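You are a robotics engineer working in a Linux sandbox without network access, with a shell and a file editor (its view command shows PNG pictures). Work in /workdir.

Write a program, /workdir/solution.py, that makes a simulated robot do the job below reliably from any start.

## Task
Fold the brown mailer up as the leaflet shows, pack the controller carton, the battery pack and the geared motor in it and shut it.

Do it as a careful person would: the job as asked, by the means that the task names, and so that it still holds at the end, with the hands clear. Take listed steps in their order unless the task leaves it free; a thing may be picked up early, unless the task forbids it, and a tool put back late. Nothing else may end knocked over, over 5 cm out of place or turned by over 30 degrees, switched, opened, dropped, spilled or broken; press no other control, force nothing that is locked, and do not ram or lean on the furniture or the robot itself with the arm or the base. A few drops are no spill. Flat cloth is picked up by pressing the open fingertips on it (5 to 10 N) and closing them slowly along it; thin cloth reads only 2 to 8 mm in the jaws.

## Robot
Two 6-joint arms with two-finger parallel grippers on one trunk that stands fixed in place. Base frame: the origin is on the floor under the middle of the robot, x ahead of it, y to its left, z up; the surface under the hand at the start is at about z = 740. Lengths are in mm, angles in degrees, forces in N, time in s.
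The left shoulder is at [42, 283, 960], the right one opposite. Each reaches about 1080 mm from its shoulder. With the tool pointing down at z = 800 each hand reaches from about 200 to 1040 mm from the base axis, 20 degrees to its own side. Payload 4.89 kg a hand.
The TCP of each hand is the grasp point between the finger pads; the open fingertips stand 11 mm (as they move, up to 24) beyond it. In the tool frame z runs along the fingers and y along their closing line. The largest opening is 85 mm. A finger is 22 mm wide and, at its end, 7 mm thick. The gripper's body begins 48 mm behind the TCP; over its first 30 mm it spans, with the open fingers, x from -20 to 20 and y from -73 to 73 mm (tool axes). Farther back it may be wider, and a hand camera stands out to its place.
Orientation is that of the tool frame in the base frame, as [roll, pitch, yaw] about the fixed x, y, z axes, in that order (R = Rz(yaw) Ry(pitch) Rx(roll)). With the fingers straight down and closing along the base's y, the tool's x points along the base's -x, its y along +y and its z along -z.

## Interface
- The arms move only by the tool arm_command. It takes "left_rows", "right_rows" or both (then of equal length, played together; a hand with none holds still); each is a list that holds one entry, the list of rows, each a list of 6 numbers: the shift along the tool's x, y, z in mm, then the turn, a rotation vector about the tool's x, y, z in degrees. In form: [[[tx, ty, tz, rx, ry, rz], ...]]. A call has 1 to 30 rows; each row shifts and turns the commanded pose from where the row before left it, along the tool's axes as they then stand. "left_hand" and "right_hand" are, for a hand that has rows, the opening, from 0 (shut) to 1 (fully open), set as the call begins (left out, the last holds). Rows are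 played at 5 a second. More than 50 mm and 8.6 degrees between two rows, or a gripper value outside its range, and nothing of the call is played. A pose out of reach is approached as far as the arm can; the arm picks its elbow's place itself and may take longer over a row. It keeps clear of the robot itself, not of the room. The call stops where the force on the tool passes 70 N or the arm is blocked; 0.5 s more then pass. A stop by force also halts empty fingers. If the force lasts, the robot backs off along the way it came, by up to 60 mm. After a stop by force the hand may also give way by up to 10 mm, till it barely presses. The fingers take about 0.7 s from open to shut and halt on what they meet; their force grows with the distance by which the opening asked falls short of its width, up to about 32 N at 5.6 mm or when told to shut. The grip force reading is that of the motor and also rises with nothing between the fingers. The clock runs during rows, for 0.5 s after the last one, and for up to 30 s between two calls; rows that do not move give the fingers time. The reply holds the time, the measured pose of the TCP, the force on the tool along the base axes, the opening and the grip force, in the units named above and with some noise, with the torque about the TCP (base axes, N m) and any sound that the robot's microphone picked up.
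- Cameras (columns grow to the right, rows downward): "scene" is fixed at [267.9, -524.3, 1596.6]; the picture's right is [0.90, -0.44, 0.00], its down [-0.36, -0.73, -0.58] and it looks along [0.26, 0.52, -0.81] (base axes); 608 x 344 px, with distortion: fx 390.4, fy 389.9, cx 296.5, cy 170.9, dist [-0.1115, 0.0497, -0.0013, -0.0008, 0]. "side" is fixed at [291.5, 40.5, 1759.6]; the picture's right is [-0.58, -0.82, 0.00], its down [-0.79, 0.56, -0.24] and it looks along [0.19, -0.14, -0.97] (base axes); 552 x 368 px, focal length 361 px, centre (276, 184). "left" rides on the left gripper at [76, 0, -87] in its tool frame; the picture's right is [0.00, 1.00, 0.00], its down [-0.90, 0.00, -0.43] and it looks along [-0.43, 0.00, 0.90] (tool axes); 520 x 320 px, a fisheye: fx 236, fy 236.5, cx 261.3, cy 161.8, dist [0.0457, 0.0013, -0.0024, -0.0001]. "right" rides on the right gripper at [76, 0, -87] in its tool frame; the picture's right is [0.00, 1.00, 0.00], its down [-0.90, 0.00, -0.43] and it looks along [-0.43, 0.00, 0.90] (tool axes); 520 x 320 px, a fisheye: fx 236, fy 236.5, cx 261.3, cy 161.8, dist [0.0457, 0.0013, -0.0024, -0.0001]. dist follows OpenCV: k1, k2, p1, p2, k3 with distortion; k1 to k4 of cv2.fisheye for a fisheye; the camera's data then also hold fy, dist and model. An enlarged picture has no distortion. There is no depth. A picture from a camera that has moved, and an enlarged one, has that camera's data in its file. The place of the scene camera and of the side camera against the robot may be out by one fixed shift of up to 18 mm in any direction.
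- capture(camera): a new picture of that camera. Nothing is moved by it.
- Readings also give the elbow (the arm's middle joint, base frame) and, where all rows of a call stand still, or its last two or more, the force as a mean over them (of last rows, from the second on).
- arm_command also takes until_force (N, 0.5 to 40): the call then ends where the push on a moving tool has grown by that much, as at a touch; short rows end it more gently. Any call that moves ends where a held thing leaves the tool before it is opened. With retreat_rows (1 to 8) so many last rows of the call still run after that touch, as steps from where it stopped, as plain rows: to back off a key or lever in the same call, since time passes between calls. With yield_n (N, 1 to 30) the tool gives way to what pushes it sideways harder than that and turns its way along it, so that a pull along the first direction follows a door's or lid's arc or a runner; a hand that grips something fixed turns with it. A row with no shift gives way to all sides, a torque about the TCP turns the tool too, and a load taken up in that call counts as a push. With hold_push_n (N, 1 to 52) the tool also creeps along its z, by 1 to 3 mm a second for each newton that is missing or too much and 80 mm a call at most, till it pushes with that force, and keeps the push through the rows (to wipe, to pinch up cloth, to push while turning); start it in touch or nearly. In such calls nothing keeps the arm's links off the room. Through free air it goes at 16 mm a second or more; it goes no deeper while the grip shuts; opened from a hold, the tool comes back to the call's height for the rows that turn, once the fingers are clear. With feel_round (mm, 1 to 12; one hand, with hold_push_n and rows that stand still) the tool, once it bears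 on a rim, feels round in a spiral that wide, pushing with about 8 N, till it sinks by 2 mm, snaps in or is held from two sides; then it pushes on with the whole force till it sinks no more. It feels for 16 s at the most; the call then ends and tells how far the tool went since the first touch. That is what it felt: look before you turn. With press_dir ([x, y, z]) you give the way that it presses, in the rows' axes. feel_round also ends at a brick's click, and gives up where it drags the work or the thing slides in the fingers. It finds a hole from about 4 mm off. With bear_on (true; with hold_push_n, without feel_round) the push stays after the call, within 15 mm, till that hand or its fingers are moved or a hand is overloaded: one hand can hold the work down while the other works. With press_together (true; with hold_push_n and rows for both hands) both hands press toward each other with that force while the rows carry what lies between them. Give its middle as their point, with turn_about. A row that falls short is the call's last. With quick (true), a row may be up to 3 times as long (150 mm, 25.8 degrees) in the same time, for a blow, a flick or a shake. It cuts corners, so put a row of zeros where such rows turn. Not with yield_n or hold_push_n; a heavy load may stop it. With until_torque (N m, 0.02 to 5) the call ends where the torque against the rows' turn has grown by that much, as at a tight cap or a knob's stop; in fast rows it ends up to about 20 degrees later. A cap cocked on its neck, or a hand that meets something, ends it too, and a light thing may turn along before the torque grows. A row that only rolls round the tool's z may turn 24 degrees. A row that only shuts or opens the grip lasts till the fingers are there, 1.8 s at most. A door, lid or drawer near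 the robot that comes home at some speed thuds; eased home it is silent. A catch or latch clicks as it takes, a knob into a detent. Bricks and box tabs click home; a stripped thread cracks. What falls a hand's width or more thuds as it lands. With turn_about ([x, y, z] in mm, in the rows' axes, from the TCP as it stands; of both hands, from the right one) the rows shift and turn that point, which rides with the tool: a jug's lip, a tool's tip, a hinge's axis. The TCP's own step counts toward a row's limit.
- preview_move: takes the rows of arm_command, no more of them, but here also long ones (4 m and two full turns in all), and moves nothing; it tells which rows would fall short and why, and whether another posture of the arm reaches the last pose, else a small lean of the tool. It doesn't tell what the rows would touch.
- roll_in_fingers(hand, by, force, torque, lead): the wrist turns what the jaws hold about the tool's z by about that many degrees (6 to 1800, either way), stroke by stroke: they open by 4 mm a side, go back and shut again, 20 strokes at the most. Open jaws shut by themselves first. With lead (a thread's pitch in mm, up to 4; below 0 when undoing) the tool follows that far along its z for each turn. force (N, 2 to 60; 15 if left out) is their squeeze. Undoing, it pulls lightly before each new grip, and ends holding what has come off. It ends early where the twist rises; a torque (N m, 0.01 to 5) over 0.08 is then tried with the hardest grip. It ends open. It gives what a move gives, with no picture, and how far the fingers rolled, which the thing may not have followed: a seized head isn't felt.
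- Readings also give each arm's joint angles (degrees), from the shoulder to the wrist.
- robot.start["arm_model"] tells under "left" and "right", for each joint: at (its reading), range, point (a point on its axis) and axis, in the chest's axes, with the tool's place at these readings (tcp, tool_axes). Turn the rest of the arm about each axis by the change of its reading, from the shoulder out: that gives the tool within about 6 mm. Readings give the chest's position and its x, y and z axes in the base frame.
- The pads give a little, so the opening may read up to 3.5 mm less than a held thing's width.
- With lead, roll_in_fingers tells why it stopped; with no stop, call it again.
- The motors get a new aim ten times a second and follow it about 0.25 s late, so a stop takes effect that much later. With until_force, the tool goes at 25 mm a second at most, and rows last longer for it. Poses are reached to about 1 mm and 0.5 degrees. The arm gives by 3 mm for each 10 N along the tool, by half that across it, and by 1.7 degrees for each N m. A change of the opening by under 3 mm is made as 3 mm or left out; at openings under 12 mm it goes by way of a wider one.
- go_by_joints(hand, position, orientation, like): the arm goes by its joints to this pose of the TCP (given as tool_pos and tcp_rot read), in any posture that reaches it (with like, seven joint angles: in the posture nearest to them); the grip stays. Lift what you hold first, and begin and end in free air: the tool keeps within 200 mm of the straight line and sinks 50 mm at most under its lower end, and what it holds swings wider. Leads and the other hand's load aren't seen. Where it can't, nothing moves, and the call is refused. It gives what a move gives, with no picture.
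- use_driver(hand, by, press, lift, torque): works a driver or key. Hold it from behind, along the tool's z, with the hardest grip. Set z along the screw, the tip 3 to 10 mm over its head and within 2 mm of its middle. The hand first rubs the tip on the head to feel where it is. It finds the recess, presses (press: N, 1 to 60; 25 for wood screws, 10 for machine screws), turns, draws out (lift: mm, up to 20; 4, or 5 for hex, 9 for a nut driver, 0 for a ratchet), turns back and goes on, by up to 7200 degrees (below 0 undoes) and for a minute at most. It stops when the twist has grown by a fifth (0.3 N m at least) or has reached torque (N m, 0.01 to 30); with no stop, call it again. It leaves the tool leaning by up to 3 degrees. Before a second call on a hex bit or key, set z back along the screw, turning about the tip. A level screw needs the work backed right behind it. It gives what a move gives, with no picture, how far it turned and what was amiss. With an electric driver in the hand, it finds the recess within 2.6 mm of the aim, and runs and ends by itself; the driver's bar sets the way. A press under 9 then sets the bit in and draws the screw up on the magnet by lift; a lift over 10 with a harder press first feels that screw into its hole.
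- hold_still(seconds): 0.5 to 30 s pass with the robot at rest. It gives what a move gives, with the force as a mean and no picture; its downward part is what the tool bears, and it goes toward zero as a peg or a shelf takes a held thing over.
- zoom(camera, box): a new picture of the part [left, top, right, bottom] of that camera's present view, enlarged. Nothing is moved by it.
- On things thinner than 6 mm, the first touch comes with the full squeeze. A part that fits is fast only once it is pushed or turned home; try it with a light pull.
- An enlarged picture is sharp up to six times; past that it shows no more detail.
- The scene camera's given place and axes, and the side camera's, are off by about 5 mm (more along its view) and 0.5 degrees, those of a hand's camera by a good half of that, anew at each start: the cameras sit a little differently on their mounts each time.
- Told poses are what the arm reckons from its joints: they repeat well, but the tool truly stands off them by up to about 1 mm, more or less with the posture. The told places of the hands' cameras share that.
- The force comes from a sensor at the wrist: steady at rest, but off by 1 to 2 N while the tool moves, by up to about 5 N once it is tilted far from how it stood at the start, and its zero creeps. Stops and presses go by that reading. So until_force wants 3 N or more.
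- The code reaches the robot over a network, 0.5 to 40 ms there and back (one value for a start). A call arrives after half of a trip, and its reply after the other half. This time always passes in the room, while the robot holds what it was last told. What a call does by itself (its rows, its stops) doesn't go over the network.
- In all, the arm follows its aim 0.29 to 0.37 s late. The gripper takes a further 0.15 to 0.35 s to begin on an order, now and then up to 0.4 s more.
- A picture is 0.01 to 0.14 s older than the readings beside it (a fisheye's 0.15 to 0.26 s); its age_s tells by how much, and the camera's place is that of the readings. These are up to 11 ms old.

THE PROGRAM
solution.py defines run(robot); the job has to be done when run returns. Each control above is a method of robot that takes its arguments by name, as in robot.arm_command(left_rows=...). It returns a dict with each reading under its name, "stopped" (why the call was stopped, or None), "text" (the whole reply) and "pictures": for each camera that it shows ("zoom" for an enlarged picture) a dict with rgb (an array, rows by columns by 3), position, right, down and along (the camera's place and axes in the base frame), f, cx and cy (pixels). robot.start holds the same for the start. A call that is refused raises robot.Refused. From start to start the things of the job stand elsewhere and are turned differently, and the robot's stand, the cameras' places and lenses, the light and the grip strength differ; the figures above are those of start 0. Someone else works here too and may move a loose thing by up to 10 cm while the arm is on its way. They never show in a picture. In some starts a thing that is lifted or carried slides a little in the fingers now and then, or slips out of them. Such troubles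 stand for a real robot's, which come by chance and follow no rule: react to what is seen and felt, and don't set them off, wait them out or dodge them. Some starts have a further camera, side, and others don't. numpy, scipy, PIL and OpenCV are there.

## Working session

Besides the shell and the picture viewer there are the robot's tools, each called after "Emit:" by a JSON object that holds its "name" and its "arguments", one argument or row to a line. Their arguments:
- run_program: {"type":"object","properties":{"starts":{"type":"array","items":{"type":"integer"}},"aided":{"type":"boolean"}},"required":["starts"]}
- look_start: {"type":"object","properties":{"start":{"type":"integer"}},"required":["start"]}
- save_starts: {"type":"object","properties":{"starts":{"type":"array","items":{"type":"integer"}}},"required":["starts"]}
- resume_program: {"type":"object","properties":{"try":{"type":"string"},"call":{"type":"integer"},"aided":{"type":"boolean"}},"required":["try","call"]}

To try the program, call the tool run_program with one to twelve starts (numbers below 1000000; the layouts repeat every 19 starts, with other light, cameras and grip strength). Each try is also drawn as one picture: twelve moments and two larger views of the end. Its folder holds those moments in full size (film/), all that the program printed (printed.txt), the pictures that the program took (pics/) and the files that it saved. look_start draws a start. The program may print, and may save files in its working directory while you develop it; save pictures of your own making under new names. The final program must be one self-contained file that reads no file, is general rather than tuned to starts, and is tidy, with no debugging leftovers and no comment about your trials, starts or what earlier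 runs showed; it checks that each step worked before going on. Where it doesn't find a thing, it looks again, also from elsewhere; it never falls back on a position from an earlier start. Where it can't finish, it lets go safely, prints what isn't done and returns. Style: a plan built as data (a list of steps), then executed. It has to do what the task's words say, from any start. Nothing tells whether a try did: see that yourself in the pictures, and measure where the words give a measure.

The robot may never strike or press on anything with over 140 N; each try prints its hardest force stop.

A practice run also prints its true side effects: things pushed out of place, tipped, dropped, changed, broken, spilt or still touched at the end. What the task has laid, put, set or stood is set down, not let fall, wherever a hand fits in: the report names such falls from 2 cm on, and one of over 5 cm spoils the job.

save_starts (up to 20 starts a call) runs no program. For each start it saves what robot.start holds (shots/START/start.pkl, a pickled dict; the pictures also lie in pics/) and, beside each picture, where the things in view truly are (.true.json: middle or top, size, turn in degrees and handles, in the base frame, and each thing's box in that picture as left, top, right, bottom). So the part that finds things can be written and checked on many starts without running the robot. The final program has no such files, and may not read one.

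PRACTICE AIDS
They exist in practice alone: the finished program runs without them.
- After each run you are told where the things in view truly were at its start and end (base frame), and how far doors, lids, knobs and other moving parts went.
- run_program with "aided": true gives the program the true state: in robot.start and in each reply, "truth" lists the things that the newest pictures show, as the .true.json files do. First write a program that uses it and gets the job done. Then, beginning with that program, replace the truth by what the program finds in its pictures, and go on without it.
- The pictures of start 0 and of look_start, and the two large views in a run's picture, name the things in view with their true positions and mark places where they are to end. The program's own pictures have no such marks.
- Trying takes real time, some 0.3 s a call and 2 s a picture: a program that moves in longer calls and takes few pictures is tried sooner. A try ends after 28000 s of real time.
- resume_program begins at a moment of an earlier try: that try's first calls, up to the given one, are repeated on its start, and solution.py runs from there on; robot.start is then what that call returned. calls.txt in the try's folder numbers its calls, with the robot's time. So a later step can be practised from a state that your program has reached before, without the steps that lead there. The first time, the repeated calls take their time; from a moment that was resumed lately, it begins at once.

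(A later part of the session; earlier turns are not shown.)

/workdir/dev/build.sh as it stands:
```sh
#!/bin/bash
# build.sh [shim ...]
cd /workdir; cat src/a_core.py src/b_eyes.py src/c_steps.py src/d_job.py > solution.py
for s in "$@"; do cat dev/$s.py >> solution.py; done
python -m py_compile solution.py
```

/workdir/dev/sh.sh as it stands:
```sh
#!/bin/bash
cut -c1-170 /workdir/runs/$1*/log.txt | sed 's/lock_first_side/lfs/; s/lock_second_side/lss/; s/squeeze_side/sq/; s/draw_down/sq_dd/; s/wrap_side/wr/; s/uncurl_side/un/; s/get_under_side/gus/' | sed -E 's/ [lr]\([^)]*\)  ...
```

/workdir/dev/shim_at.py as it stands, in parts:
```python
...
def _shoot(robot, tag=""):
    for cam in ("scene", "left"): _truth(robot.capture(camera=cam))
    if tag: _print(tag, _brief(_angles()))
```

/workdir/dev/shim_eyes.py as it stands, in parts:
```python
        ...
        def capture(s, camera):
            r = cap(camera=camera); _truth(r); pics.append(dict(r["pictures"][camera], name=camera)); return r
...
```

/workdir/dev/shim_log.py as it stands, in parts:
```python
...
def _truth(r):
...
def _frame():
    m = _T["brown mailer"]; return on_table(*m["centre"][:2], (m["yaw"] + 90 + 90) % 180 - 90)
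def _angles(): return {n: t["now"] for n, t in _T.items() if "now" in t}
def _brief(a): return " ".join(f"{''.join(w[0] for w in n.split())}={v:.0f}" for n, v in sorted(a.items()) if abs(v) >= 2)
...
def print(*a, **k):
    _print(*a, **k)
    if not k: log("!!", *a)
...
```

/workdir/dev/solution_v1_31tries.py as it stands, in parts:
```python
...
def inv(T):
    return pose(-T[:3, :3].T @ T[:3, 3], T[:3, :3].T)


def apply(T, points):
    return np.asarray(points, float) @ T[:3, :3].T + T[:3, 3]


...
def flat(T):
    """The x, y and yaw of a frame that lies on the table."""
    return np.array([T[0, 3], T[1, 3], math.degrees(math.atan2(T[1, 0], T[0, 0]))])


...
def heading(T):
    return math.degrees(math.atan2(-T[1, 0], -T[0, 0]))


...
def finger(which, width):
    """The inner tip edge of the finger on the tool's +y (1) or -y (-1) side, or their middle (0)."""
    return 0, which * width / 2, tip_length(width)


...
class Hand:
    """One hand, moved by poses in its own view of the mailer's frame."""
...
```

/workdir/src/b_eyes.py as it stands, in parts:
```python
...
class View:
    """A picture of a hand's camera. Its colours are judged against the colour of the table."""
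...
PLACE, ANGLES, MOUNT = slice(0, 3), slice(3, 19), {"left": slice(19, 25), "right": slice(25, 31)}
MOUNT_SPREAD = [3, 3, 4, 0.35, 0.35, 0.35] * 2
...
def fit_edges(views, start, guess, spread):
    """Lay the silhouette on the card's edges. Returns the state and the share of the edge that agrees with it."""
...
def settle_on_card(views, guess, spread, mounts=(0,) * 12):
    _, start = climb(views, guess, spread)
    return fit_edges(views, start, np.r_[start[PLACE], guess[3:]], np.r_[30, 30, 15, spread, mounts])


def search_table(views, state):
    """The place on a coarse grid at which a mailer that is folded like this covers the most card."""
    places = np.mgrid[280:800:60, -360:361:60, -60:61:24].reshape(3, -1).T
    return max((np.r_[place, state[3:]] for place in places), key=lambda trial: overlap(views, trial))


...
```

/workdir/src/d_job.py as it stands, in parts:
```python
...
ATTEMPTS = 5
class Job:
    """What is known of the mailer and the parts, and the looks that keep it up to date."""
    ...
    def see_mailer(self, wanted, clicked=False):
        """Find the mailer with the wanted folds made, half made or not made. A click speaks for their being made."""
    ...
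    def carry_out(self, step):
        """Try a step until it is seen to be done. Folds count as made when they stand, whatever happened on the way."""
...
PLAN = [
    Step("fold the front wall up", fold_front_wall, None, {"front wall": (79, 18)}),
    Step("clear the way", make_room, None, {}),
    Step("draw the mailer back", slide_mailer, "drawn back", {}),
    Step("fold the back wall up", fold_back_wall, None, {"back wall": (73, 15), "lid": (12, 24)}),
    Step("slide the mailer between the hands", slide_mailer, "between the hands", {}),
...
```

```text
truly, at the start (base frame, mm): brown mailer middle [481.0, 49.0, 741.0], turned -126.0 degrees; controller carton middle [640.0, -241.0, 749.0], turned -90.0 degrees; brown mailer inside top [484.0, 47.0, 743.0], turned -126.0 degrees; battery pack middle [524.0, 345.0, 749.0], turned 177.0 degrees; geared motor middle [618.0, 357.0, 749.0], turned 171.0 degrees; brown mailer tuck flap middle [697.0, -108.0, 741.0], turned to -0.0 degrees (shut 90.0, open 0.0); brown mailer right lid wing middle [566.0, -143.0, 741.0], turned to 0.0 degrees (shut 90.0, open 0.0); brown mailer lid middle [628.0, -57.0, 741.0], turned to -0.0 degrees (shut 90.0, open 0.0); leaflet middle [899.0, -30.0, 873.0], turned -90.0 degrees; brown mailer right back ear middle [485.0, -98.0, 741.0], turned to 0.0 degrees (shut 90.0, open 0.0); brown mailer left lid wing middle [690.0, 28.0, 741.0], turned to 0.0 degrees (shut 90.0, open 0.0); brown mailer back wall middle [555.0, -4.0, 741.0], turned to -0.0 degrees (shut 90.0, open 0.0); brown mailer left front ear middle [476.0, 196.0, 741.0], turned to -0.0 degrees (shut 90.0, open 0.0); brown mailer left inner wall middle [596.0, 209.0, 741.0], turned to 0.0 degrees (shut 90.0, open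 0.0); brown mailer left wall top middle [576.0, 180.0, 741.0], turned to 0.0 degrees (shut 90.0, open 0.0); brown mailer left back ear middle [622.0, 91.0, 741.0], turned to 0.0 degrees (shut 90.0, open 0.0)
truly, at the end (base frame, mm): brown mailer middle [466.0, 34.0, 741.0], turned -98.0 degrees; controller carton middle [463.0, -13.0, 752.0], turned -9.0 degrees; brown mailer inside top [470.0, 34.0, 743.0], turned -98.0 degrees; battery pack middle [478.0, 88.0, 752.0], turned 173.0 degrees; geared motor middle [469.0, 42.0, 752.0], turned 172.0 degrees; brown mailer right lid wing middle [452.0, -47.0, 820.0], turned to 89.2 degrees (shut 90.0, open 0.0); brown mailer left lid wing middle [474.0, 116.0, 820.0], turned to 88.8 degrees (shut 90.0, open 0.0); brown mailer tuck flap middle [402.0, 43.0, 864.0], turned to 50.5 degrees (shut 90.0, open 0.0); brown mailer right wall top middle [454.0, -55.0, 806.0], turned to 93.0 degrees (shut 90.0, open 0.0); brown mailer left wall top middle [478.0, 124.0, 806.0], turned to 90.8 degrees (shut 90.0, open 0.0); brown mailer lid middle [477.0, 33.0, 839.0], turned to 54.3 degrees (shut 90.0, open 0.0); brown mailer right outer wall middle [454.0, -58.0, 774.0], turned to 89.6 degrees (shut 90.0, open 0.0); brown mailer left outer wall middle [479.0, 127.0, 774.0], turned to 89.6 degrees (shut 90.0, open 0.0); brown mailer right inner wall middle [455.0, -51.0, 774.0], turned to 86.3 degrees (shut 90.0, open 0.0); brown mailer right back ear middle [486.0, -59.0, 772.0], turned to 89.5 degrees (shut 90.0, open 0.0); brown mailer left inner wall middle [478.0, 120.0, 774.0], turned to 88.6 degrees (shut 90.0, open 0.0)
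truly, parts that move: brown mailer tuck flap turns from 90 (shut) to 0 (open) degrees: -0 at the start, -31.4 to 112.3 on the way, 50.5 at the end; brown mailer right lid wing turns from 90 (shut) to 0 (open) degrees: 0 at the start, 0 to 154.7 on the way, 89.2 at the end; brown mailer lid turns from 90 (shut) to 0 (open) degrees: -0 at the start, -55 to 86.8 on the way, 54.3 at the end; brown mailer right back ear turns from 90 (shut) to 0 (open) degrees: 0 at the start, -1 to 147.8 on the way, 89.5 at the end; brown mailer left lid wing turns from 90 (shut) to 0 (open) degrees: 0 at the start, -0.5 to 153.7 on the way, 88.8 at the end; brown mailer back wall turns from 90 (shut) to 0 (open) degrees: -0 at the start, -0.2 to 137.8 on the way, 91 at the end; brown mailer left front ear turns from 90 (shut) to 0 (open) degrees: -0 at the start, -6.5 to 148 on the way, 89.5 at the end; brown mailer left inner wall turns from 90 (shut) to 0 (open) degrees: 0 at the start, 0 to 109.4 on the way, 88.6 at the end
shut the lid: the lid stands at 52 degrees
shut the lid: the tuck flap stands at 49 degrees
shut the lid: the lid stands at 54 degrees
shut the lid: the tuck flap stands at 49 degrees
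shut the lid: the lid stands at 54 degrees
shut the lid: the tuck flap stands at 49 degrees
shut the lid: the lid stands at 54 degrees
shut the lid: the tuck flap stands at 50 degrees
shut the lid: the lid stands at 54 degrees
shut the lid: the tuck flap stands at 49 degrees
Stopped: 5 attempts have failed. Not done: shut the lid, press the lid home.

start 731021: the program ran to its end; ended at 692 s after 404 calls; force stops 0; side effects: none; picture: runs/097_start731021/film.png
truly, at the start (base frame, mm): brown mailer middle [401.0, -99.0, 741.0], turned -88.0 degrees; controller carton middle [532.0, -337.0, 749.0], turned 23.0 degrees; brown mailer inside top [405.0, -99.0, 743.0], turned -88.0 degrees; battery pack middle [644.0, 273.0, 749.0], turned 14.0 degrees; geared motor middle [453.0, 297.0, 749.0], turned 12.0 degrees; brown mailer right lid wing middle [587.0, -198.0, 741.0], turned to 0.0 degrees (shut 90.0, open 0.0); brown mailer right back ear middle [496.0, -212.0, 741.0], turned to 0.0 degrees (shut 90.0, open 0.0); brown mailer lid middle [583.0, -92.0, 741.0], turned to -0.0 degrees (shut 90.0, open 0.0); brown mailer tuck flap middle [669.0, -89.0, 741.0], turned to -0.0 degrees (shut 90.0, open 0.0); leaflet middle [833.0, -112.0, 873.0], turned -94.0 degrees; brown mailer back wall middle [493.0, -95.0, 741.0], turned to -0.0 degrees (shut 90.0, open 0.0); brown mailer left lid wing middle [579.0, 14.0, 741.0], turned to 0.0 degrees (shut 90.0, open 0.0); brown mailer right outer wall middle [406.0, -225.0, 741.0], turned to -0.0 degrees (shut 90.0, open 0.0); brown mailer right wall top middle [407.0, -260.0, 741.0], turned to 0.0 degrees (shut 90.0, open 0.0); brown mailer right inner wall middle [409.0, -296.0, 741.0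], turned to 0.0 degrees (shut 90.0, open 0.0); brown mailer left back ear middle [487.0, 21.0, 741.0], turned to 0.0 degrees (shut 90.0, open 0.0)
truly, at the end (base frame, mm): brown mailer middle [455.0, -80.0, 741.0], turned -89.0 degrees; controller carton middle [457.0, -127.0, 752.0], turned 0.0 degrees; brown mailer inside top [459.0, -80.0, 743.0], turned -89.0 degrees; battery pack middle [459.0, -25.0, 752.0], turned 3.0 degrees; geared motor middle [459.0, -72.0, 752.0], turned 2.0 degrees; brown mailer right wall top middle [457.0, -170.0, 806.0], turned to 93.3 degrees (shut 90.0, open 0.0); brown mailer left wall top middle [454.0, 10.0, 806.0], turned to 91.8 degrees (shut 90.0, open 0.0); brown mailer right lid wing middle [457.0, -163.0, 780.0], turned to 89.1 degrees (shut 90.0, open 0.0); brown mailer left lid wing middle [455.0, 2.0, 780.0], turned to 89.1 degrees (shut 90.0, open 0.0); brown mailer right outer wall middle [457.0, -174.0, 774.0], turned to 89.6 degrees (shut 90.0, open 0.0); brown mailer left outer wall middle [454.0, 13.0, 774.0], turned to 89.6 degrees (shut 90.0, open 0.0); brown mailer right inner wall middle [457.0, -167.0, 774.0], turned to 86.1 degrees (shut 90.0, open 0.0); brown mailer left inner wall middle [454.0, 6.0, 774.0], turned to 87.6 degrees (shut 90.0, open 0.0); brown mailer right front ear middle [424.0, -171.0, 773.0], turned to 89.5 degrees (shut 90.0, open 0.0); brown mailer left back ear middle [486.0, 10.0, 772.0], turned to 89.5 degrees (shut 90.0, open 0.0); brown mailer left front ear middle [421.0, 9.0, 773.0], turned to 89.5 degrees (shut 90.0, open 0.0)
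truly, parts that move: brown mailer right lid wing turns from 90 (shut) to 0 (open) degrees: 0 at the start, -0.6 to 151.2 on the way, 89.1 at the end; brown mailer right back ear turns from 90 (shut) to 0 (open) degrees: 0 at the start, 0 to 148 on the way, 89.7 at the end; brown mailer lid turns from 90 (shut) to 0 (open) degrees: -0 at the start, -54.6 to 91.2 on the way, 91.2 at the end; brown mailer tuck flap turns from 90 (shut) to 0 (open) degrees: -0 at the start, -34.4 to 113.9 on the way, 88.4 at the end; brown mailer back wall turns from 90 (shut) to 0 (open) degrees: -0 at the start, -0.2 to 132.3 on the way, 91.1 at the end; brown mailer left lid wing turns from 90 (shut) to 0 (open) degrees: 0 at the start, -0.1 to 154.4 on the way, 89.1 at the end; brown mailer right outer wall turns from 90 (shut) to 0 (open) degrees: -0 at the start, -0 to 90.4 on the way, 89.6 at the end; brown mailer right wall top turns from 90 (shut) to 0 (open) degrees: 0 at the start, 0 to 99.6 on the way, 93.3 at the end
The mailer is packed and shut.

start 731022: the program ran to its end; ended at 729 s after 441 calls; force stops 0; side effects: none; picture: runs/097_start731022/film.png
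truly, at the start (base frame, mm): brown mailer middle [326.0, 4.0, 741.0], turned -79.0 degrees; controller carton middle [531.0, -316.0, 749.0], turned 46.0 degrees; brown mailer inside top [330.0, 5.0, 743.0], turned -79.0 degrees; battery pack middle [575.0, 194.0, 749.0], turned -70.0 degrees; geared motor middle [594.0, 318.0, 749.0], turned 18.0 degrees; brown mailer left lid wing middle [485.0, 143.0, 741.0], turned to 0.0 degrees (shut 90.0, open 0.0); brown mailer tuck flap middle [589.0, 55.0, 741.0], turned to -0.0 degrees (shut 90.0, open 0.0); brown mailer left back ear middle [393.0, 135.0, 741.0], turned to 0.0 degrees (shut 90.0, open 0.0); brown mailer lid middle [504.0, 38.0, 741.0], turned to -0.0 degrees (shut 90.0, open 0.0); brown mailer right lid wing middle [525.0, -66.0, 741.0], turned to 0.0 degrees (shut 90.0, open 0.0); brown mailer right back ear middle [437.0, -93.0, 741.0], turned to 0.0 degrees (shut 90.0, open 0.0); brown mailer right inner wall middle [363.0, -189.0, 741.0], turned to 0.0 degrees (shut 90.0, open 0.0); brown mailer right wall top middle [357.0, -155.0, 741.0], turned to 0.0 degrees (shut 90.0, open 0.0); leaflet middle [785.0, -73.0, 873.0], turned -93.0 degrees; brown mailer right outer wall middle [350.0, -120.0, 741.0], turned to -0.0 degrees (shut 90.0, open 0.0); brown mailer back wall middle [416.0, 21.0, 741.0], turned to -0.0 degrees (shut 90.0, open 0.0)
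truly, at the end (base frame, mm): brown mailer middle [448.0, 1.0, 741.0], turned -89.0 degrees; controller carton middle [449.0, -48.0, 752.0], turned -1.0 degrees; brown mailer inside top [452.0, 1.0, 743.0], turned -89.0 degrees; battery pack middle [451.0, 55.0, 752.0], turned 2.0 degrees; geared motor middle [450.0, 7.0, 752.0], turned 1.0 degrees; brown mailer right wall top middle [449.0, -90.0, 806.0], turned to 93.5 degrees (shut 90.0, open 0.0); brown mailer left wall top middle [447.0, 91.0, 806.0], turned to 91.3 degrees (shut 90.0, open 0.0); brown mailer right lid wing middle [449.0, -82.0, 780.0], turned to 89.1 degrees (shut 90.0, open 0.0); brown mailer left lid wing middle [448.0, 83.0, 780.0], turned to 89.1 degrees (shut 90.0, open 0.0); brown mailer right outer wall middle [449.0, -93.0, 774.0], turned to 89.6 degrees (shut 90.0, open 0.0); brown mailer left outer wall middle [447.0, 94.0, 774.0], turned to 89.6 degrees (shut 90.0, open 0.0); brown mailer right inner wall middle [449.0, -86.0, 774.0], turned to 85.8 degrees (shut 90.0, open 0.0); brown mailer left inner wall middle [447.0, 87.0, 774.0], turned to 88.1 degrees (shut 90.0, open 0.0); brown mailer right front ear middle [416.0, -90.0, 773.0], turned to 89.5 degrees (shut 90.0, open 0.0); brown mailer left front ear middle [414.0, 90.0, 773.0], turned to 89.5 degrees (shut 90.0, open 0.0); brown mailer right back ear middle [481.0, -89.0, 772.0], turned to 89.5 degrees (shut 90.0, open 0.0)
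truly, parts that move: brown mailer left lid wing turns from 90 (shut) to 0 (open) degrees: 0 at the start, -0.3 to 153.6 on the way, 89.1 at the end; brown mailer tuck flap turns from 90 (shut) to 0 (open) degrees: -0 at the start, -32.3 to 112.5 on the way, 88.5 at the end; brown mailer left back ear turns from 90 (shut) to 0 (open) degrees: 0 at the start, -1.3 to 148.4 on the way, 89.5 at the end; brown mailer lid turns from 90 (shut) to 0 (open) degrees: -0 at the start, -55 to 91.1 on the way, 91.1 at the end; brown mailer right lid wing turns from 90 (shut) to 0 (open) degrees: 0 at the start, 0 to 154.3 on the way, 89.1 at the end; brown mailer right back ear turns from 90 (shut) to 0 (open) degrees: 0 at the start, -2.3 to 149.1 on the way, 89.5 at the end; brown mailer right inner wall turns from 90 (shut) to 0 (open) degrees: 0 at the start, 0 to 109.5 on the way, 85.8 at the end; brown mailer right wall top turns from 90 (shut) to 0 (open) degrees: 0 at the start, 0 to 99.6 on the way, 93.5 at the end
pack the battery pack: stopped in row 2 (left hand): the held thing left the tool; the commanded pose is now the measured one
The mailer is packed and shut.

start 731023: the program ran to its end; ended at 702 s after 422 calls; force stops 0; side effects: none; picture: runs/097_start731023/film.png
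truly, at the start (base frame, mm): brown mailer middle [360.0, 31.0, 741.0], turned -108.0 degrees; controller carton middle [416.0, -311.0, 749.0], turned 142.0 degrees; brown mailer inside top [363.0, 30.0, 743.0], turned -108.0 degrees; battery pack middle [534.0, 185.0, 749.0], turned 161.0 degrees; geared motor middle [345.0, 326.0, 749.0], turned 52.0 degrees; brown mailer right lid wing middle [501.0, -125.0, 741.0], turned to 0.0 degrees (shut 90.0, open 0.0); brown mailer tuck flap middle [615.0, -50.0, 741.0], turned to -0.0 degrees (shut 90.0, open 0.0); brown mailer lid middle [533.0, -24.0, 741.0], turned to -0.0 degrees (shut 90.0, open 0.0); brown mailer right back ear middle [410.0, -107.0, 741.0], turned to 0.0 degrees (shut 90.0, open 0.0); leaflet middle [783.0, -32.0, 873.0], turned -92.0 degrees; brown mailer back wall middle [447.0, 4.0, 741.0], turned to -0.0 degrees (shut 90.0, open 0.0); brown mailer right outer wall middle [322.0, -89.0, 741.0], turned to -0.0 degrees (shut 90.0, open 0.0); brown mailer right wall top middle [311.0, -123.0, 741.0], turned to 0.0 degrees (shut 90.0, open 0.0); brown mailer left lid wing middle [565.0, 77.0, 741.0], turned to 0.0 degrees (shut 90.0, open 0.0); brown mailer right inner wall middle [300.0, -157.0, 741.0], turned to 0.0 degrees (shut 90.0, open 0.0); brown mailer left inner wall middle [419.0, 219.0, 741.0], turned to 0.0 degrees (shut 90.0, open 0.0)
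truly, at the end (base frame, mm): brown mailer middle [444.0, 25.0, 741.0], turned -89.0 degrees; controller carton middle [447.0, -22.0, 752.0], turned -179.0 degrees; brown mailer inside top [448.0, 25.0, 743.0], turned -89.0 degrees; battery pack middle [446.0, 79.0, 752.0], turned -177.0 degrees; geared motor middle [447.0, 33.0, 752.0], turned 2.0 degrees; brown mailer right wall top middle [447.0, -66.0, 806.0], turned to 92.9 degrees (shut 90.0, open 0.0); brown mailer left wall top middle [442.0, 115.0, 806.0], turned to 91.7 degrees (shut 90.0, open 0.0); brown mailer right lid wing middle [447.0, -58.0, 780.0], turned to 89.1 degrees (shut 90.0, open 0.0); brown mailer left lid wing middle [443.0, 107.0, 780.0], turned to 89.1 degrees (shut 90.0, open 0.0); brown mailer right outer wall middle [447.0, -69.0, 774.0], turned to 89.6 degrees (shut 90.0, open 0.0); brown mailer left outer wall middle [442.0, 118.0, 774.0], turned to 89.6 degrees (shut 90.0, open 0.0); brown mailer right inner wall middle [447.0, -62.0, 774.0], turned to 86.4 degrees (shut 90.0, open 0.0); brown mailer right front ear middle [414.0, -66.0, 773.0], turned to 89.5 degrees (shut 90.0, open 0.0); brown mailer left inner wall middle [442.0, 111.0, 774.0], turned to 87.6 degrees (shut 90.0, open 0.0); brown mailer right back ear middle [479.0, -65.0, 772.0], turned to 89.5 degrees (shut 90.0, open 0.0); brown mailer left back ear middle [474.0, 115.0, 772.0], turned to 89.5 degrees (shut 90.0, open 0.0)
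truly, parts that move: brown mailer right lid wing turns from 90 (shut) to 0 (open) degrees: 0 at the start, 0 to 153.5 on the way, 89.1 at the end; brown mailer tuck flap turns from 90 (shut) to 0 (open) degrees: -0 at the start, -32.2 to 114.3 on the way, 88.4 at the end; brown mailer lid turns from 90 (shut) to 0 (open) degrees: -0 at the start, -54.2 to 91.2 on the way, 91.2 at the end; brown mailer right back ear turns from 90 (shut) to 0 (open) degrees: 0 at the start, -1.3 to 148.4 on the way, 89.5 at the end; brown mailer back wall turns from 90 (shut) to 0 (open) degrees: -0 at the start, -0.2 to 135.8 on the way, 91.1 at the end; brown mailer right outer wall turns from 90 (shut) to 0 (open) degrees: -0 at the start, -0 to 90.4 on the way, 89.6 at the end; brown mailer right wall top turns from 90 (shut) to 0 (open) degrees: 0 at the start, 0 to 99.6 on the way, 92.9 at the end; brown mailer left lid wing turns from 90 (shut) to 0 (open) degrees: 0 at the start, 0 to 153.1 on the way, 89.1 at the end
pack the battery pack: stopped in row 1 (left hand): the held thing left the tool; the commanded pose is now the measured one
The mailer is packed and shut.
```

View /workdir/runs/097_start731020/film.png

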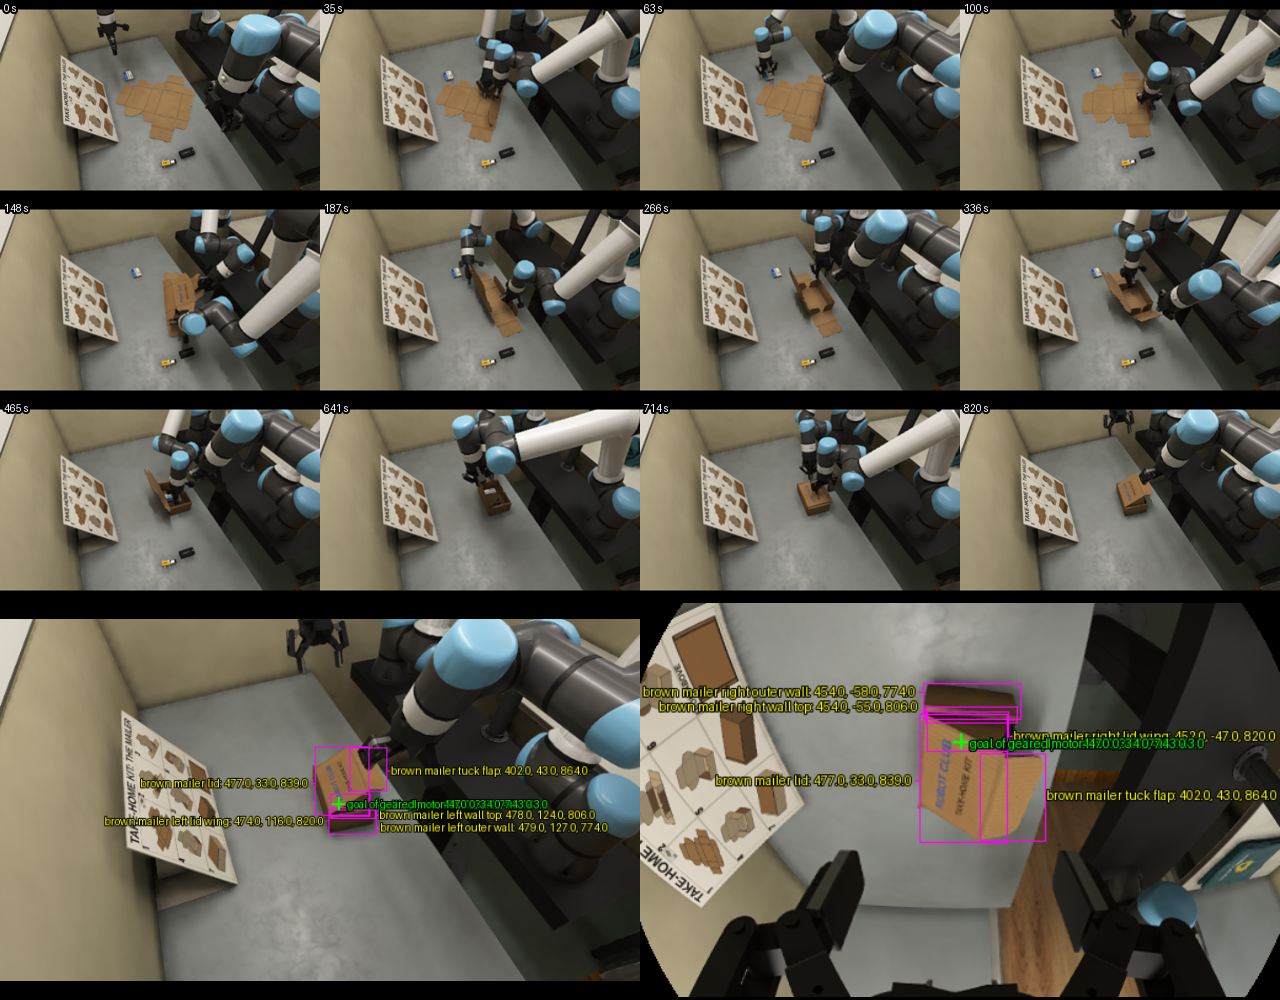

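```bash
cd /workdir && grep -n capture runs/097_start731020/calls.txt | tail -18 | cut -d: -f2 | tr '\n' ';'; ls runs/097_start731020/pics | tail -30 | grep png | tr '\n' ' '
```

```text
332 563.3 s capture;333 563.3 s capture;346 594.2 s capture;347 594.2 s capture;360 627.6 s capture;361 627.6 s capture;376 655.6 s capture;377 655.7 s capture;399 688.3 s capture;400 688.3 s capture;422 720.3 s capture;423 720.3 s capture;445 754.1 s capture;446 754.1 s capture;468 784.9 s capture;469 785.0 s capture;491 817.6 s capture;492 817.7 s capture;393_right.png 407_left.png 408_right.png 424_left.png 425_right.png 448_left.png 449_right.png 472_left.png 473_right.png 496_left.png 497_right.png 519_left.png 520_right.png 543_left.png 544_right.png 
```

```bash
cd /workdir && cat > dev/x.py <<'EOF'


def run(robot):
    job = _at(robot, "fold the tuck flap"); L, R = job.rig.hands.values()
    job.expected["lid"] = (-10, 30)
    job.see_mailer({})
    global ATTEMPTS; ATTEMPTS = 2
    go = Hand.go
    def spy(self, *a, **k):
        go(self, *a, **k)
        if sys._getframe(1).f_code.co_name in ("straddle", "shut_lid"):
            r = robot.capture(camera="left"); _truth(r); _truth(robot.capture(camera="right")); log("      ", _brief({k: v for k, v in _angles().items() if k in ("lid", "tuck flap", "back wall", "front wall")}), flat(inv(job.rig.frame) @ _frame()))
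    Hand.go = spy
    for step in PLAN[19:]:
        try: job.carry_out(step); _shoot(robot, step.name)
        except Trouble: return
EOF
cp dev/x.py dev/x_lid.py; dev/build.sh shim_log shim_eyes shim_at x
```

```text
(no output)
```

Emit:
{"name": "resume_program", "arguments": {
  "try": "097_start731020",
  "call": 377,
  "aided": true
}}

```text
start 731020: the program crashed; ended at 666 s after 18 calls; force stops 0; side effects: none; picture: runs/098_start731020/film.png
truly, at the start (base frame, mm): brown mailer middle [481.0, 49.0, 741.0], turned -126.0 degrees; controller carton middle [640.0, -241.0, 749.0], turned -90.0 degrees; brown mailer inside top [484.0, 47.0, 743.0], turned -126.0 degrees; battery pack middle [524.0, 345.0, 749.0], turned 177.0 degrees; geared motor middle [618.0, 357.0, 749.0], turned 171.0 degrees; brown mailer tuck flap middle [697.0, -108.0, 741.0], turned to -0.0 degrees (shut 90.0, open 0.0); brown mailer right lid wing middle [566.0, -143.0, 741.0], turned to 0.0 degrees (shut 90.0, open 0.0); brown mailer lid middle [628.0, -57.0, 741.0], turned to -0.0 degrees (shut 90.0, open 0.0); leaflet middle [899.0, -30.0, 873.0], turned -90.0 degrees; brown mailer right back ear middle [485.0, -98.0, 741.0], turned to 0.0 degrees (shut 90.0, open 0.0); brown mailer left lid wing middle [690.0, 28.0, 741.0], turned to 0.0 degrees (shut 90.0, open 0.0); brown mailer back wall middle [555.0, -4.0, 741.0], turned to -0.0 degrees (shut 90.0, open 0.0); brown mailer left front ear middle [476.0, 196.0, 741.0], turned to -0.0 degrees (shut 90.0, open 0.0); brown mailer left inner wall middle [596.0, 209.0, 741.0], turned to 0.0 degrees (shut 90.0, open 0.0); brown mailer left wall top middle [576.0, 180.0, 741.0], turned to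 0.0 degrees (shut 90.0, open 0.0); brown mailer left back ear middle [622.0, 91.0, 741.0], turned to 0.0 degrees (shut 90.0, open 0.0)
truly, at the end (base frame, mm): brown mailer middle [454.0, 36.0, 741.0], turned -93.0 degrees; controller carton middle [454.0, -11.0, 752.0], turned -4.0 degrees; brown mailer inside top [458.0, 36.0, 743.0], turned -93.0 degrees; battery pack middle [462.0, 90.0, 752.0], turned 178.0 degrees; geared motor middle [456.0, 44.0, 752.0], turned 177.0 degrees; brown mailer tuck flap middle [527.0, 32.0, 940.0], turned to 51.3 degrees (shut 90.0, open 0.0); brown mailer right lid wing middle [501.0, -49.0, 869.0], turned to 89.4 degrees (shut 90.0, open 0.0); brown mailer left lid wing middle [510.0, 116.0, 869.0], turned to 88.8 degrees (shut 90.0, open 0.0); brown mailer left wall top middle [459.0, 126.0, 806.0], turned to 92.0 degrees (shut 90.0, open 0.0); brown mailer lid middle [528.0, 32.0, 862.0], turned to -16.1 degrees (shut 90.0, open 0.0); brown mailer right wall top middle [449.0, -54.0, 806.0], turned to 92.9 degrees (shut 90.0, open 0.0); brown mailer left outer wall middle [459.0, 129.0, 774.0], turned to 89.6 degrees (shut 90.0, open 0.0); brown mailer right outer wall middle [449.0, -57.0, 774.0], turned to 89.6 degrees (shut 90.0, open 0.0); brown mailer left inner wall middle [458.0, 122.0, 774.0], turned to 87.4 degrees (shut 90.0, open 0.0); brown mailer right inner wall middle [450.0, -50.0, 774.0], turned to 86.5 degrees (shut 90.0, open 0.0); brown mailer left front ear middle [426.0, 128.0, 773.0], turned to 89.5 degrees (shut 90.0, open 0.0)
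truly, parts that move: brown mailer tuck flap turns from 90 (shut) to 0 (open) degrees: -0 at the start, -31.4 to 103 on the way, 51.3 at the end; brown mailer right lid wing turns from 90 (shut) to 0 (open) degrees: 0 at the start, 0 to 154.7 on the way, 89.4 at the end; brown mailer lid turns from 90 (shut) to 0 (open) degrees: -0 at the start, -55 to 22.6 on the way, -16.1 at the end; brown mailer right back ear turns from 90 (shut) to 0 (open) degrees: 0 at the start, -1 to 147.8 on the way, 89.5 at the end; brown mailer left lid wing turns from 90 (shut) to 0 (open) degrees: 0 at the start, -0.5 to 153.7 on the way, 88.8 at the end; brown mailer back wall turns from 90 (shut) to 0 (open) degrees: -0 at the start, -0.2 to 137.8 on the way, 90.2 at the end; brown mailer left front ear turns from 90 (shut) to 0 (open) degrees: -0 at the start, -6.5 to 148 on the way, 89.5 at the end; brown mailer left inner wall turns from 90 (shut) to 0 (open) degrees: 0 at the start, 0 to 109.4 on the way, 87.4 at the end
Traceback (most recent call last):
  File "solution.py", line 1500, in run
    job.see_mailer({})
    ~~~~~~~~~~~~~~^^^^
  File "solution.py", line 1464, in f
    out = real(self, *a); o = f"   seen {flat(self.mailer)} {_brief(self.folds)}"
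  File "solution.py", line 1271, in see_mailer
    raise Trouble("the mailer is not to be made out")
<run_path>.Trouble: the mailer is not to be made out
```

```bash
cd /workdir && dev/sh.sh 098 '.' | cut -c1-150 | head -90
```

```text
657 stand_back:1227 L(-8,160,310) w0.0 R(9,159,310) w0.0 | bw=90 fw=89 lfe=90 liw=87 llw=89 low=90 lwt=92 l=-16 rbe=90 riw=86 rlw=89 row=90 rwt=93 tf=
660 stand_back:1227 L(-8,160,310) w0.0 R(9,159,310) w0.0 | 
662 stand_back:1227 L(-48,158,360) w0.0 R(-32,162,360) w0.0 | rfe=90
665 stand_back:1227 L(-8,160,310) w0.0 R(8,159,310) w0.0 | 
```

```bash
cd /workdir && cat > dev/mounts.py <<'EOF'
import sys, json, glob, cv2, numpy as np
exec("".join(open(f'/workdir/src/{n}.py').read() for n in ('a_core','b_eyes','c_steps','d_job')))
np.set_printoptions(precision=2, suppress=True, linewidth=200)
def load(f):
    j=json.load(open(f[:-4]+'.json')); j=j.get('camera',j) if isinstance(j.get('camera'),dict) else j
    return View(f[:-4].split('_')[-1], dict(j, rgb=cv2.imread(f)[:,:,::-1]))
def survey(run):
    F=[f for f in sorted(glob.glob(run+'/pics/*.png')) if f.endswith(('left.png','right.png')) and '/000_' not in f]
    V=[load(f) for f in F[:6]]
    st,ag=settle_on_card(V[:2], search_table(V[:2], np.zeros(31)), np.zeros(16), MOUNT_SPREAD)
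    st,ag=fit_edges(V, st, np.r_[st[PLACE], np.zeros(28)], np.r_[30,30,15,np.zeros(16),MOUNT_SPREAD])
    return F, st, ag
if __name__=='__main__':
    F,st,ag=survey(sys.argv[1]); print(st[:3], st[19:].round(3).tolist(), ag)
EOF
ls runs/097_start731020/pics | head -20 | tr '\n' ' '; cat runs/097_start731020/pics/$(ls runs/097_start731020/pics | grep json | sed -n 6p) | head -c 600; python dev/mounts.py runs/097_start731020
```

```text
000_left.json 000_left.png 000_right.json 000_right.png 000_scene.json 000_scene.png 000_side.json 000_side.png 003_left.json 003_left.png 004_right.json 004_right.png 008_left.json 008_left.png 009_right.json 009_right.png 013_left.json 013_left.png 014_right.json 014_right.png {"position": [358.8, -189.0, 1299.6], "right": [0.0002, 1.0, 0.0], "down": [0.93, -0.0003, 0.3677], "along": [0.3677, -0.0001, -0.93], "f": 236.0, "cx": 261.3, "cy": 161.8, "fy": 236.5, "dist": [0.0457, 0.0013, -0.0024, -0.0001], "model": "fisheye", "age_s": 0.17}[480.96  48.71 -36.13] [2.317, 0.414, 6.81, -0.153, 0.56, 0.198, 1.057, 0.185, -1.66, -0.188, -0.122, 0.241] 0.9955156950672646
```

```bash
cd /workdir && sed -i 's/    job.expected\["lid"\] = (-10, 30)/    job.state[19:] = [2.317, 0.414, 6.81, -0.153, 0.56, 0.198, 1.057, 0.185, -1.66, -0.188, -0.122, 0.241]/' dev/x.py && cp dev/x.py dev/x_lid.py; dev/build.sh shim_log shim_eyes shim_at x
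```

```text
(no output)
```

Emit:
{"name": "resume_program", "arguments": {
  "try": "097_start731020",
  "call": 377,
  "aided": true
}}

```text
start 731020: the program ran to its end; ended at 707 s after 71 calls; force stops 0; side effects: none; picture: runs/099_start731020/film.png
truly, at the start (base frame, mm): brown mailer middle [481.0, 49.0, 741.0], turned -126.0 degrees; controller carton middle [640.0, -241.0, 749.0], turned -90.0 degrees; brown mailer inside top [484.0, 47.0, 743.0], turned -126.0 degrees; battery pack middle [524.0, 345.0, 749.0], turned 177.0 degrees; geared motor middle [618.0, 357.0, 749.0], turned 171.0 degrees; brown mailer tuck flap middle [697.0, -108.0, 741.0], turned to -0.0 degrees (shut 90.0, open 0.0); brown mailer right lid wing middle [566.0, -143.0, 741.0], turned to 0.0 degrees (shut 90.0, open 0.0); brown mailer lid middle [628.0, -57.0, 741.0], turned to -0.0 degrees (shut 90.0, open 0.0); leaflet middle [899.0, -30.0, 873.0], turned -90.0 degrees; brown mailer right back ear middle [485.0, -98.0, 741.0], turned to 0.0 degrees (shut 90.0, open 0.0); brown mailer left lid wing middle [690.0, 28.0, 741.0], turned to 0.0 degrees (shut 90.0, open 0.0); brown mailer back wall middle [555.0, -4.0, 741.0], turned to -0.0 degrees (shut 90.0, open 0.0); brown mailer left front ear middle [476.0, 196.0, 741.0], turned to -0.0 degrees (shut 90.0, open 0.0); brown mailer left inner wall middle [596.0, 209.0, 741.0], turned to 0.0 degrees (shut 90.0, open 0.0); brown mailer left wall top middle [576.0, 180.0, 741.0], turned to 0.0 degrees (shut 90.0, open 0.0); brown mailer left back ear middle [622.0, 91.0, 741.0], turned to 0.0 degrees (shut 90.0, open 0.0)
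truly, at the end (base frame, mm): brown mailer middle [455.0, 36.0, 741.0], turned -93.0 degrees; controller carton middle [456.0, -11.0, 752.0], turned -4.0 degrees; geared motor middle [457.0, 44.0, 752.0], turned 177.0 degrees; brown mailer right wall top middle [451.0, -54.0, 806.0], turned to 92.9 degrees (shut 90.0, open 0.0); brown mailer left wall top middle [460.0, 126.0, 806.0], turned to 91.8 degrees (shut 90.0, open 0.0); brown mailer right lid wing middle [452.0, -46.0, 780.0], turned to 89.3 degrees (shut 90.0, open 0.0); brown mailer left lid wing middle [460.0, 119.0, 780.0], turned to 89.1 degrees (shut 90.0, open 0.0); brown mailer right outer wall middle [451.0, -57.0, 774.0], turned to 89.6 degrees (shut 90.0, open 0.0); brown mailer left outer wall middle [460.0, 130.0, 774.0], turned to 89.6 degrees (shut 90.0, open 0.0); brown mailer right inner wall middle [451.0, -50.0, 774.0], turned to 86.5 degrees (shut 90.0, open 0.0); brown mailer left inner wall middle [459.0, 123.0, 774.0], turned to 87.6 degrees (shut 90.0, open 0.0); brown mailer lid middle [455.0, 36.0, 804.0], turned to 91.1 degrees (shut 90.0, open 0.0); brown mailer back wall middle [513.0, 33.0, 774.0], turned to 91.1 degrees (shut 90.0, open 0.0); brown mailer front wall middle [396.0, 39.0, 774.0], turned to 89.2 degrees (shut 90.0, open 0.0); brown mailer tuck flap middle [399.0, 39.0, 773.0], turned to 88.5 degrees (shut 90.0, open 0.0)
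truly, parts that move: brown mailer tuck flap turns from 90 (shut) to 0 (open) degrees: -0 at the start, -0 to 111.4 on the way, 88.5 at the end; brown mailer right lid wing turns from 90 (shut) to 0 (open) degrees: 0 at the start, 0 to 89.4 on the way, 89.3 at the end; brown mailer lid turns from 90 (shut) to 0 (open) degrees: -0 at the start, -16.1 to 91.1 on the way, 91.1 at the end; brown mailer right back ear turns from 90 (shut) to 0 (open) degrees: 0 at the start, 0 to 0 on the way, 0 at the end; brown mailer left lid wing turns from 90 (shut) to 0 (open) degrees: 0 at the start, 0 to 89.1 on the way, 89.1 at the end; brown mailer back wall turns from 90 (shut) to 0 (open) degrees: -0 at the start, -0 to 91.2 on the way, 91.1 at the end; brown mailer left front ear turns from 90 (shut) to 0 (open) degrees: -0 at the start, -0 to 89.5 on the way, 89.5 at the end; brown mailer left inner wall turns from 90 (shut) to 0 (open) degrees: 0 at the start, 0 to 87.6 on the way, 87.6 at the end
shut the lid bw=91 fw=89 lfe=90 liw=88 llw=89 low=90 lwt=92 l=91 rfe=90 riw=86 rlw=89 row=90 rwt=93 tf=88
press the lid home bw=91 fw=89 lfe=90 liw=88 llw=89 low=90 lwt=92 l=91 rfe=90 riw=86 rlw=89 row=90 rwt=93 tf=88
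```

```bash
cd /workdir && dev/sh.sh 099 '.' | cut -c1-150 | head -90
```

```text
657 stand_back:1227 L(-9,160,311) w0.0 R(8,159,310) w0.0 | bw=90 fw=90 liw=87 llw=89 low=90 lwt=92 l=-16 riw=86 rlw=89 row=90 rwt=93 tf=51
   seen [454.5  35.8  -3.2] bw=91 fw=91 lbe=87 lfe=87 liw=86 llw=88 low=89 lwt=93 l=-16 rbe=87 rfe=87 riw=86 rlw=89 row=90 rwt=93 tf=51 ERR [ 0.5 -0.2
== shut the lid
660 spy:1504 R(-26,99,74) w0.0 | 
662 spy:1504 R(-25,97,65) e0,-1,9 F-6,0,22 w0.0 | 
664 spy:1504 L(68,14,172) w85.1 | 
       bw=90 fw=90 l=-16 tf=51 [-0.5  0.2  0.2]
667 spy:1504 L(-34,14,151) e1,-1,2 w85.7 | l=39
       bw=91 fw=90 l=39 tf=51 [-0.5  0.2  0.2]
668 spy:1504 L(-25,14,145) e1,-1,2 w64.4 | 
       bw=91 fw=90 l=39 tf=51 [-0.5  0.2  0.2]
670 spy:1504 L(-23,14,133) w64.4 | tf=66
       bw=91 fw=90 l=40 tf=66 [-0.5  0.2  0.2]
671 spy:1504 L(-19,14,127) w59.2 | tf=83
       bw=91 fw=90 l=40 tf=83 [-0.5  0.2  0.2]
673 spy:1504 L(-16,14,123) w51.1 | tf=98
       bw=91 fw=90 l=40 tf=98 [-0.5  0.2  0.2]
675 spy:1504 L(-15,15,120) e-1,-0,2 w43.2 | l=43 tf=109 stopped in row 2 (left hand): the held thing left the tool; the commanded pose is now the 
676 spy:1504 L(-15,15,118) F-2,-2,4 w43.2 R(-24,98,65) e1,-1,9 F-2,1,22 w0.0 | 
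       bw=91 fw=90 l=44 tf=110 [0.5 0.2 0.2]
677 spy:1504 L(-22,14,106) w43.2 | l=53 tf=111
       bw=91 fw=90 l=53 tf=111 [0.5 0.2 0.2]
678 spy:1504 L(-25,15,97) F-2,1,4 w43.6 | l=59 rfe=90
       bw=91 fw=90 l=59 tf=111 [0.5 0.2 0.2]
680 spy:1504 L(-28,14,89) F-2,-1,4 w43.6 | l=64
       bw=91 fw=90 l=64 tf=111 [0.5 0.2 0.2]
681 spy:1504 L(-36,15,90) e2,-0,0 F4,1,3 w61.2 | tf=104
       bw=91 fw=89 l=64 tf=104 [0.5 0.2 0.2]
682 spy:1504 L(-45,15,84) w60.8 | lfe=90 l=73 tf=102
       bw=91 fw=89 l=73 tf=102 [0.5 0.2 0.2]
683 spy:1504 L(-47,15,77) w60.8 | l=81 tf=97
       bw=91 fw=89 l=81 tf=97 [0.5 0.2 0.2]
684 spy:1504 L(-48,15,67) F0,1,4 w60.8 | l=91 tf=88
       bw=91 fw=89 l=91 tf=88 [0.5 0.2 0.2]
689 spy:1504 L(-48,14,146) w60.5 | 
       bw=91 fw=89 l=91 tf=88 [0.5 0.2 0.2]
690 spy:1504 R(-25,129,146) w0.0 | 
694 stand_back:1227 L(-8,160,310) w0.0 R(9,159,310) w0.0 | 
   seen [455.6  36.3  -3.2] bw=91 fw=90 lbe=87 lfe=87 liw=86 llw=88 low=90 lwt=93 l=91 rbe=87 rfe=87 riw=86 rlw=88 row=90 rwt=93 tf=88 ERR [ 0.6  0.3 
== press the lid home
697 spy:1504 L(-46,-1,100) w0.0 | 
702 spy:1504 L(-45,-0,64) w0.0 | 
703 spy:1504 L(-46,-0,151) w0.0 | 
706 stand_back:1227 L(-8,159,310) w0.0 R(9,159,310) w0.0 | 
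   seen [455.6  36.   -3.1] bw=91 fw=90 lbe=87 lfe=87 liw=86 llw=88 low=90 lwt=93 l=91 rbe=87 rfe=87 riw=86 rlw=88 row=90 rwt=93 tf=88 ERR [ 0.6  0.  
```

```bash
cd /workdir && sed -n 378,400p runs/097_start731020/calls.txt | tr '\n' ';'; cat > dev/x.py <<'EOF'


def run(robot):
    job = Job(robot); rig = job.rig; _truth(robot.start); _shoot(robot, "start"); _truth(robot.capture(camera="right"))
    rig.frame = _frame(); _print(flat(rig.frame), _brief(_angles()))
    for h in rig.hands.values():
        _print(h.name, [apply(h.pose, finger(k, h.width)) for k in (1, 0, -1)], heading(h.pose), h.force, h.width)
EOF
cp dev/x.py dev/x_peek.py; dev/build.sh shim_log shim_eyes shim_at x
```

```text
378 658.1 s arm_command;379 659.8 s arm_command;380 662.1 s arm_command;381 664.6 s arm_command;382 665.7 s arm_command;383 666.9 s arm_command;384 668.0 s arm_command;385 669.8 s arm_command;386 670.8 s arm_command;387 672.1 s arm_command;388 673.2 s arm_command;389 674.3 s arm_command;390 675.6 s arm_command;391 676.4 s arm_command;392 677.4 s arm_command;393 678.7 s arm_command;394 682.2 s hold_still;395 683.5 s arm_command;396 685.0 s arm_command;397 687.2 s arm_command;398 688.3 s hold_still;399 688.3 s capture;400 688.3 s capture;
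```

Emit:
{"name": "resume_program", "arguments": {
  "try": "097_start731020",
  "call": 389,
  "aided": true
}}

```text
start 731020: the program ran to its end; ended at 674 s after 3 calls; force stops 0; side effects: kit mailer lid is still touched; kit mailer flap is still touched; kit mailer right side is still touched; kit mailer right roll is still touched; picture: runs/100_start731020/film.png
truly, at the start (base frame, mm): brown mailer middle [481.0, 49.0, 741.0], turned -126.0 degrees; controller carton middle [640.0, -241.0, 749.0], turned -90.0 degrees; brown mailer inside top [484.0, 47.0, 743.0], turned -126.0 degrees; battery pack middle [524.0, 345.0, 749.0], turned 177.0 degrees; geared motor middle [618.0, 357.0, 749.0], turned 171.0 degrees; brown mailer tuck flap middle [697.0, -108.0, 741.0], turned to -0.0 degrees (shut 90.0, open 0.0); brown mailer right lid wing middle [566.0, -143.0, 741.0], turned to 0.0 degrees (shut 90.0, open 0.0); brown mailer lid middle [628.0, -57.0, 741.0], turned to -0.0 degrees (shut 90.0, open 0.0); leaflet middle [899.0, -30.0, 873.0], turned -90.0 degrees; brown mailer right back ear middle [485.0, -98.0, 741.0], turned to 0.0 degrees (shut 90.0, open 0.0); brown mailer left lid wing middle [690.0, 28.0, 741.0], turned to 0.0 degrees (shut 90.0, open 0.0); brown mailer back wall middle [555.0, -4.0, 741.0], turned to -0.0 degrees (shut 90.0, open 0.0); brown mailer left front ear middle [476.0, 196.0, 741.0], turned to -0.0 degrees (shut 90.0, open 0.0); brown mailer left inner wall middle [596.0, 209.0, 741.0], turned to 0.0 degrees (shut 90.0, open 0.0); brown mailer left wall top middle [576.0, 180.0, 741.0], turned to 0.0 degrees (shut 90.0, open 0.0); brown mailer left back ear middle [622.0, 91.0,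 741.0], turned to 0.0 degrees (shut 90.0, open 0.0)
truly, at the end (base frame, mm): brown mailer middle [455.0, 36.0, 741.0], turned -93.0 degrees; controller carton middle [455.0, -11.0, 752.0], turned -4.0 degrees; battery pack middle [462.0, 90.0, 752.0], turned 178.0 degrees; geared motor middle [456.0, 44.0, 752.0], turned 177.0 degrees; brown mailer tuck flap middle [407.0, 38.0, 827.0], turned to 112.1 degrees (shut 90.0, open 0.0); brown mailer right lid wing middle [446.0, -46.0, 809.0], turned to 89.4 degrees (shut 90.0, open 0.0); brown mailer right wall top middle [450.0, -53.0, 806.0], turned to 92.9 degrees (shut 90.0, open 0.0); brown mailer lid middle [461.0, 36.0, 831.0], turned to 63.9 degrees (shut 90.0, open 0.0); brown mailer right front ear middle [417.0, -52.0, 773.0], turned to 90.0 degrees (shut 90.0, open 0.0); brown mailer right outer wall middle [450.0, -57.0, 774.0], turned to 90.4 degrees (shut 90.0, open 0.0); brown mailer right inner wall middle [450.0, -50.0, 774.0], turned to 86.5 degrees (shut 90.0, open 0.0); brown mailer front wall middle [395.0, 39.0, 774.0], turned to 89.5 degrees (shut 90.0, open 0.0); brown mailer left lid wing middle [454.0, 119.0, 810.0], turned to 88.7 degrees (shut 90.0, open 0.0); brown mailer left wall top middle [459.0, 126.0, 806.0], turned to 91.9 degrees (shut 90.0, open 0.0); brown mailer left inner wall middle [459.0, 122.0, 774.0], turned to 87.4 degrees (shut 90.0, open 0.0); brown mailer left outer wall middle [459.0, 130.0, 774.0], turned to 89.6 degrees (shut 90.0, open 0.0)
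truly, parts that move: brown mailer tuck flap turns from 90 (shut) to 0 (open) degrees: -0 at the start, -0 to 112.3 on the way, 112.1 at the end; brown mailer right lid wing turns from 90 (shut) to 0 (open) degrees: 0 at the start, 0 to 89.4 on the way, 89.4 at the end; brown mailer lid turns from 90 (shut) to 0 (open) degrees: -0 at the start, -16.1 to 63.9 on the way, 63.9 at the end; brown mailer right back ear turns from 90 (shut) to 0 (open) degrees: 0 at the start, 0 to 0 on the way, 0 at the end; brown mailer left lid wing turns from 90 (shut) to 0 (open) degrees: 0 at the start, 0 to 88.8 on the way, 88.7 at the end; brown mailer back wall turns from 90 (shut) to 0 (open) degrees: -0 at the start, -0 to 91.2 on the way, 91.2 at the end; brown mailer left front ear turns from 90 (shut) to 0 (open) degrees: -0 at the start, -0 to -0 on the way, -0 at the end; brown mailer left inner wall turns from 90 (shut) to 0 (open) degrees: 0 at the start, 0 to 87.4 on the way, 87.4 at the end
start fw=90 liw=87 llw=89 low=90 lwt=92 l=64 rfe=90 riw=86 rlw=89 row=90 rwt=93 tf=112
[455.  36.  -3.] fw=90 liw=87 llw=89 low=90 lwt=92 l=64 rfe=90 riw=86 rlw=89 row=90 rwt=93 tf=112
left [array([-9. , 15.5, 98.5]), array([-28.7,  15.5,  90.7]), array([-48.5,  15.4,  82.9])] -90.00000000000001 [-2.7  1.4  3.7] 42.5
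right [array([-24.9,  97.8,  64.6]), array([-24.9,  97.8,  64.6]), array([-24.9,  97.8,  64.6])] -90.00000000000001 [-3.2  1.8 23.7] 0.0
```

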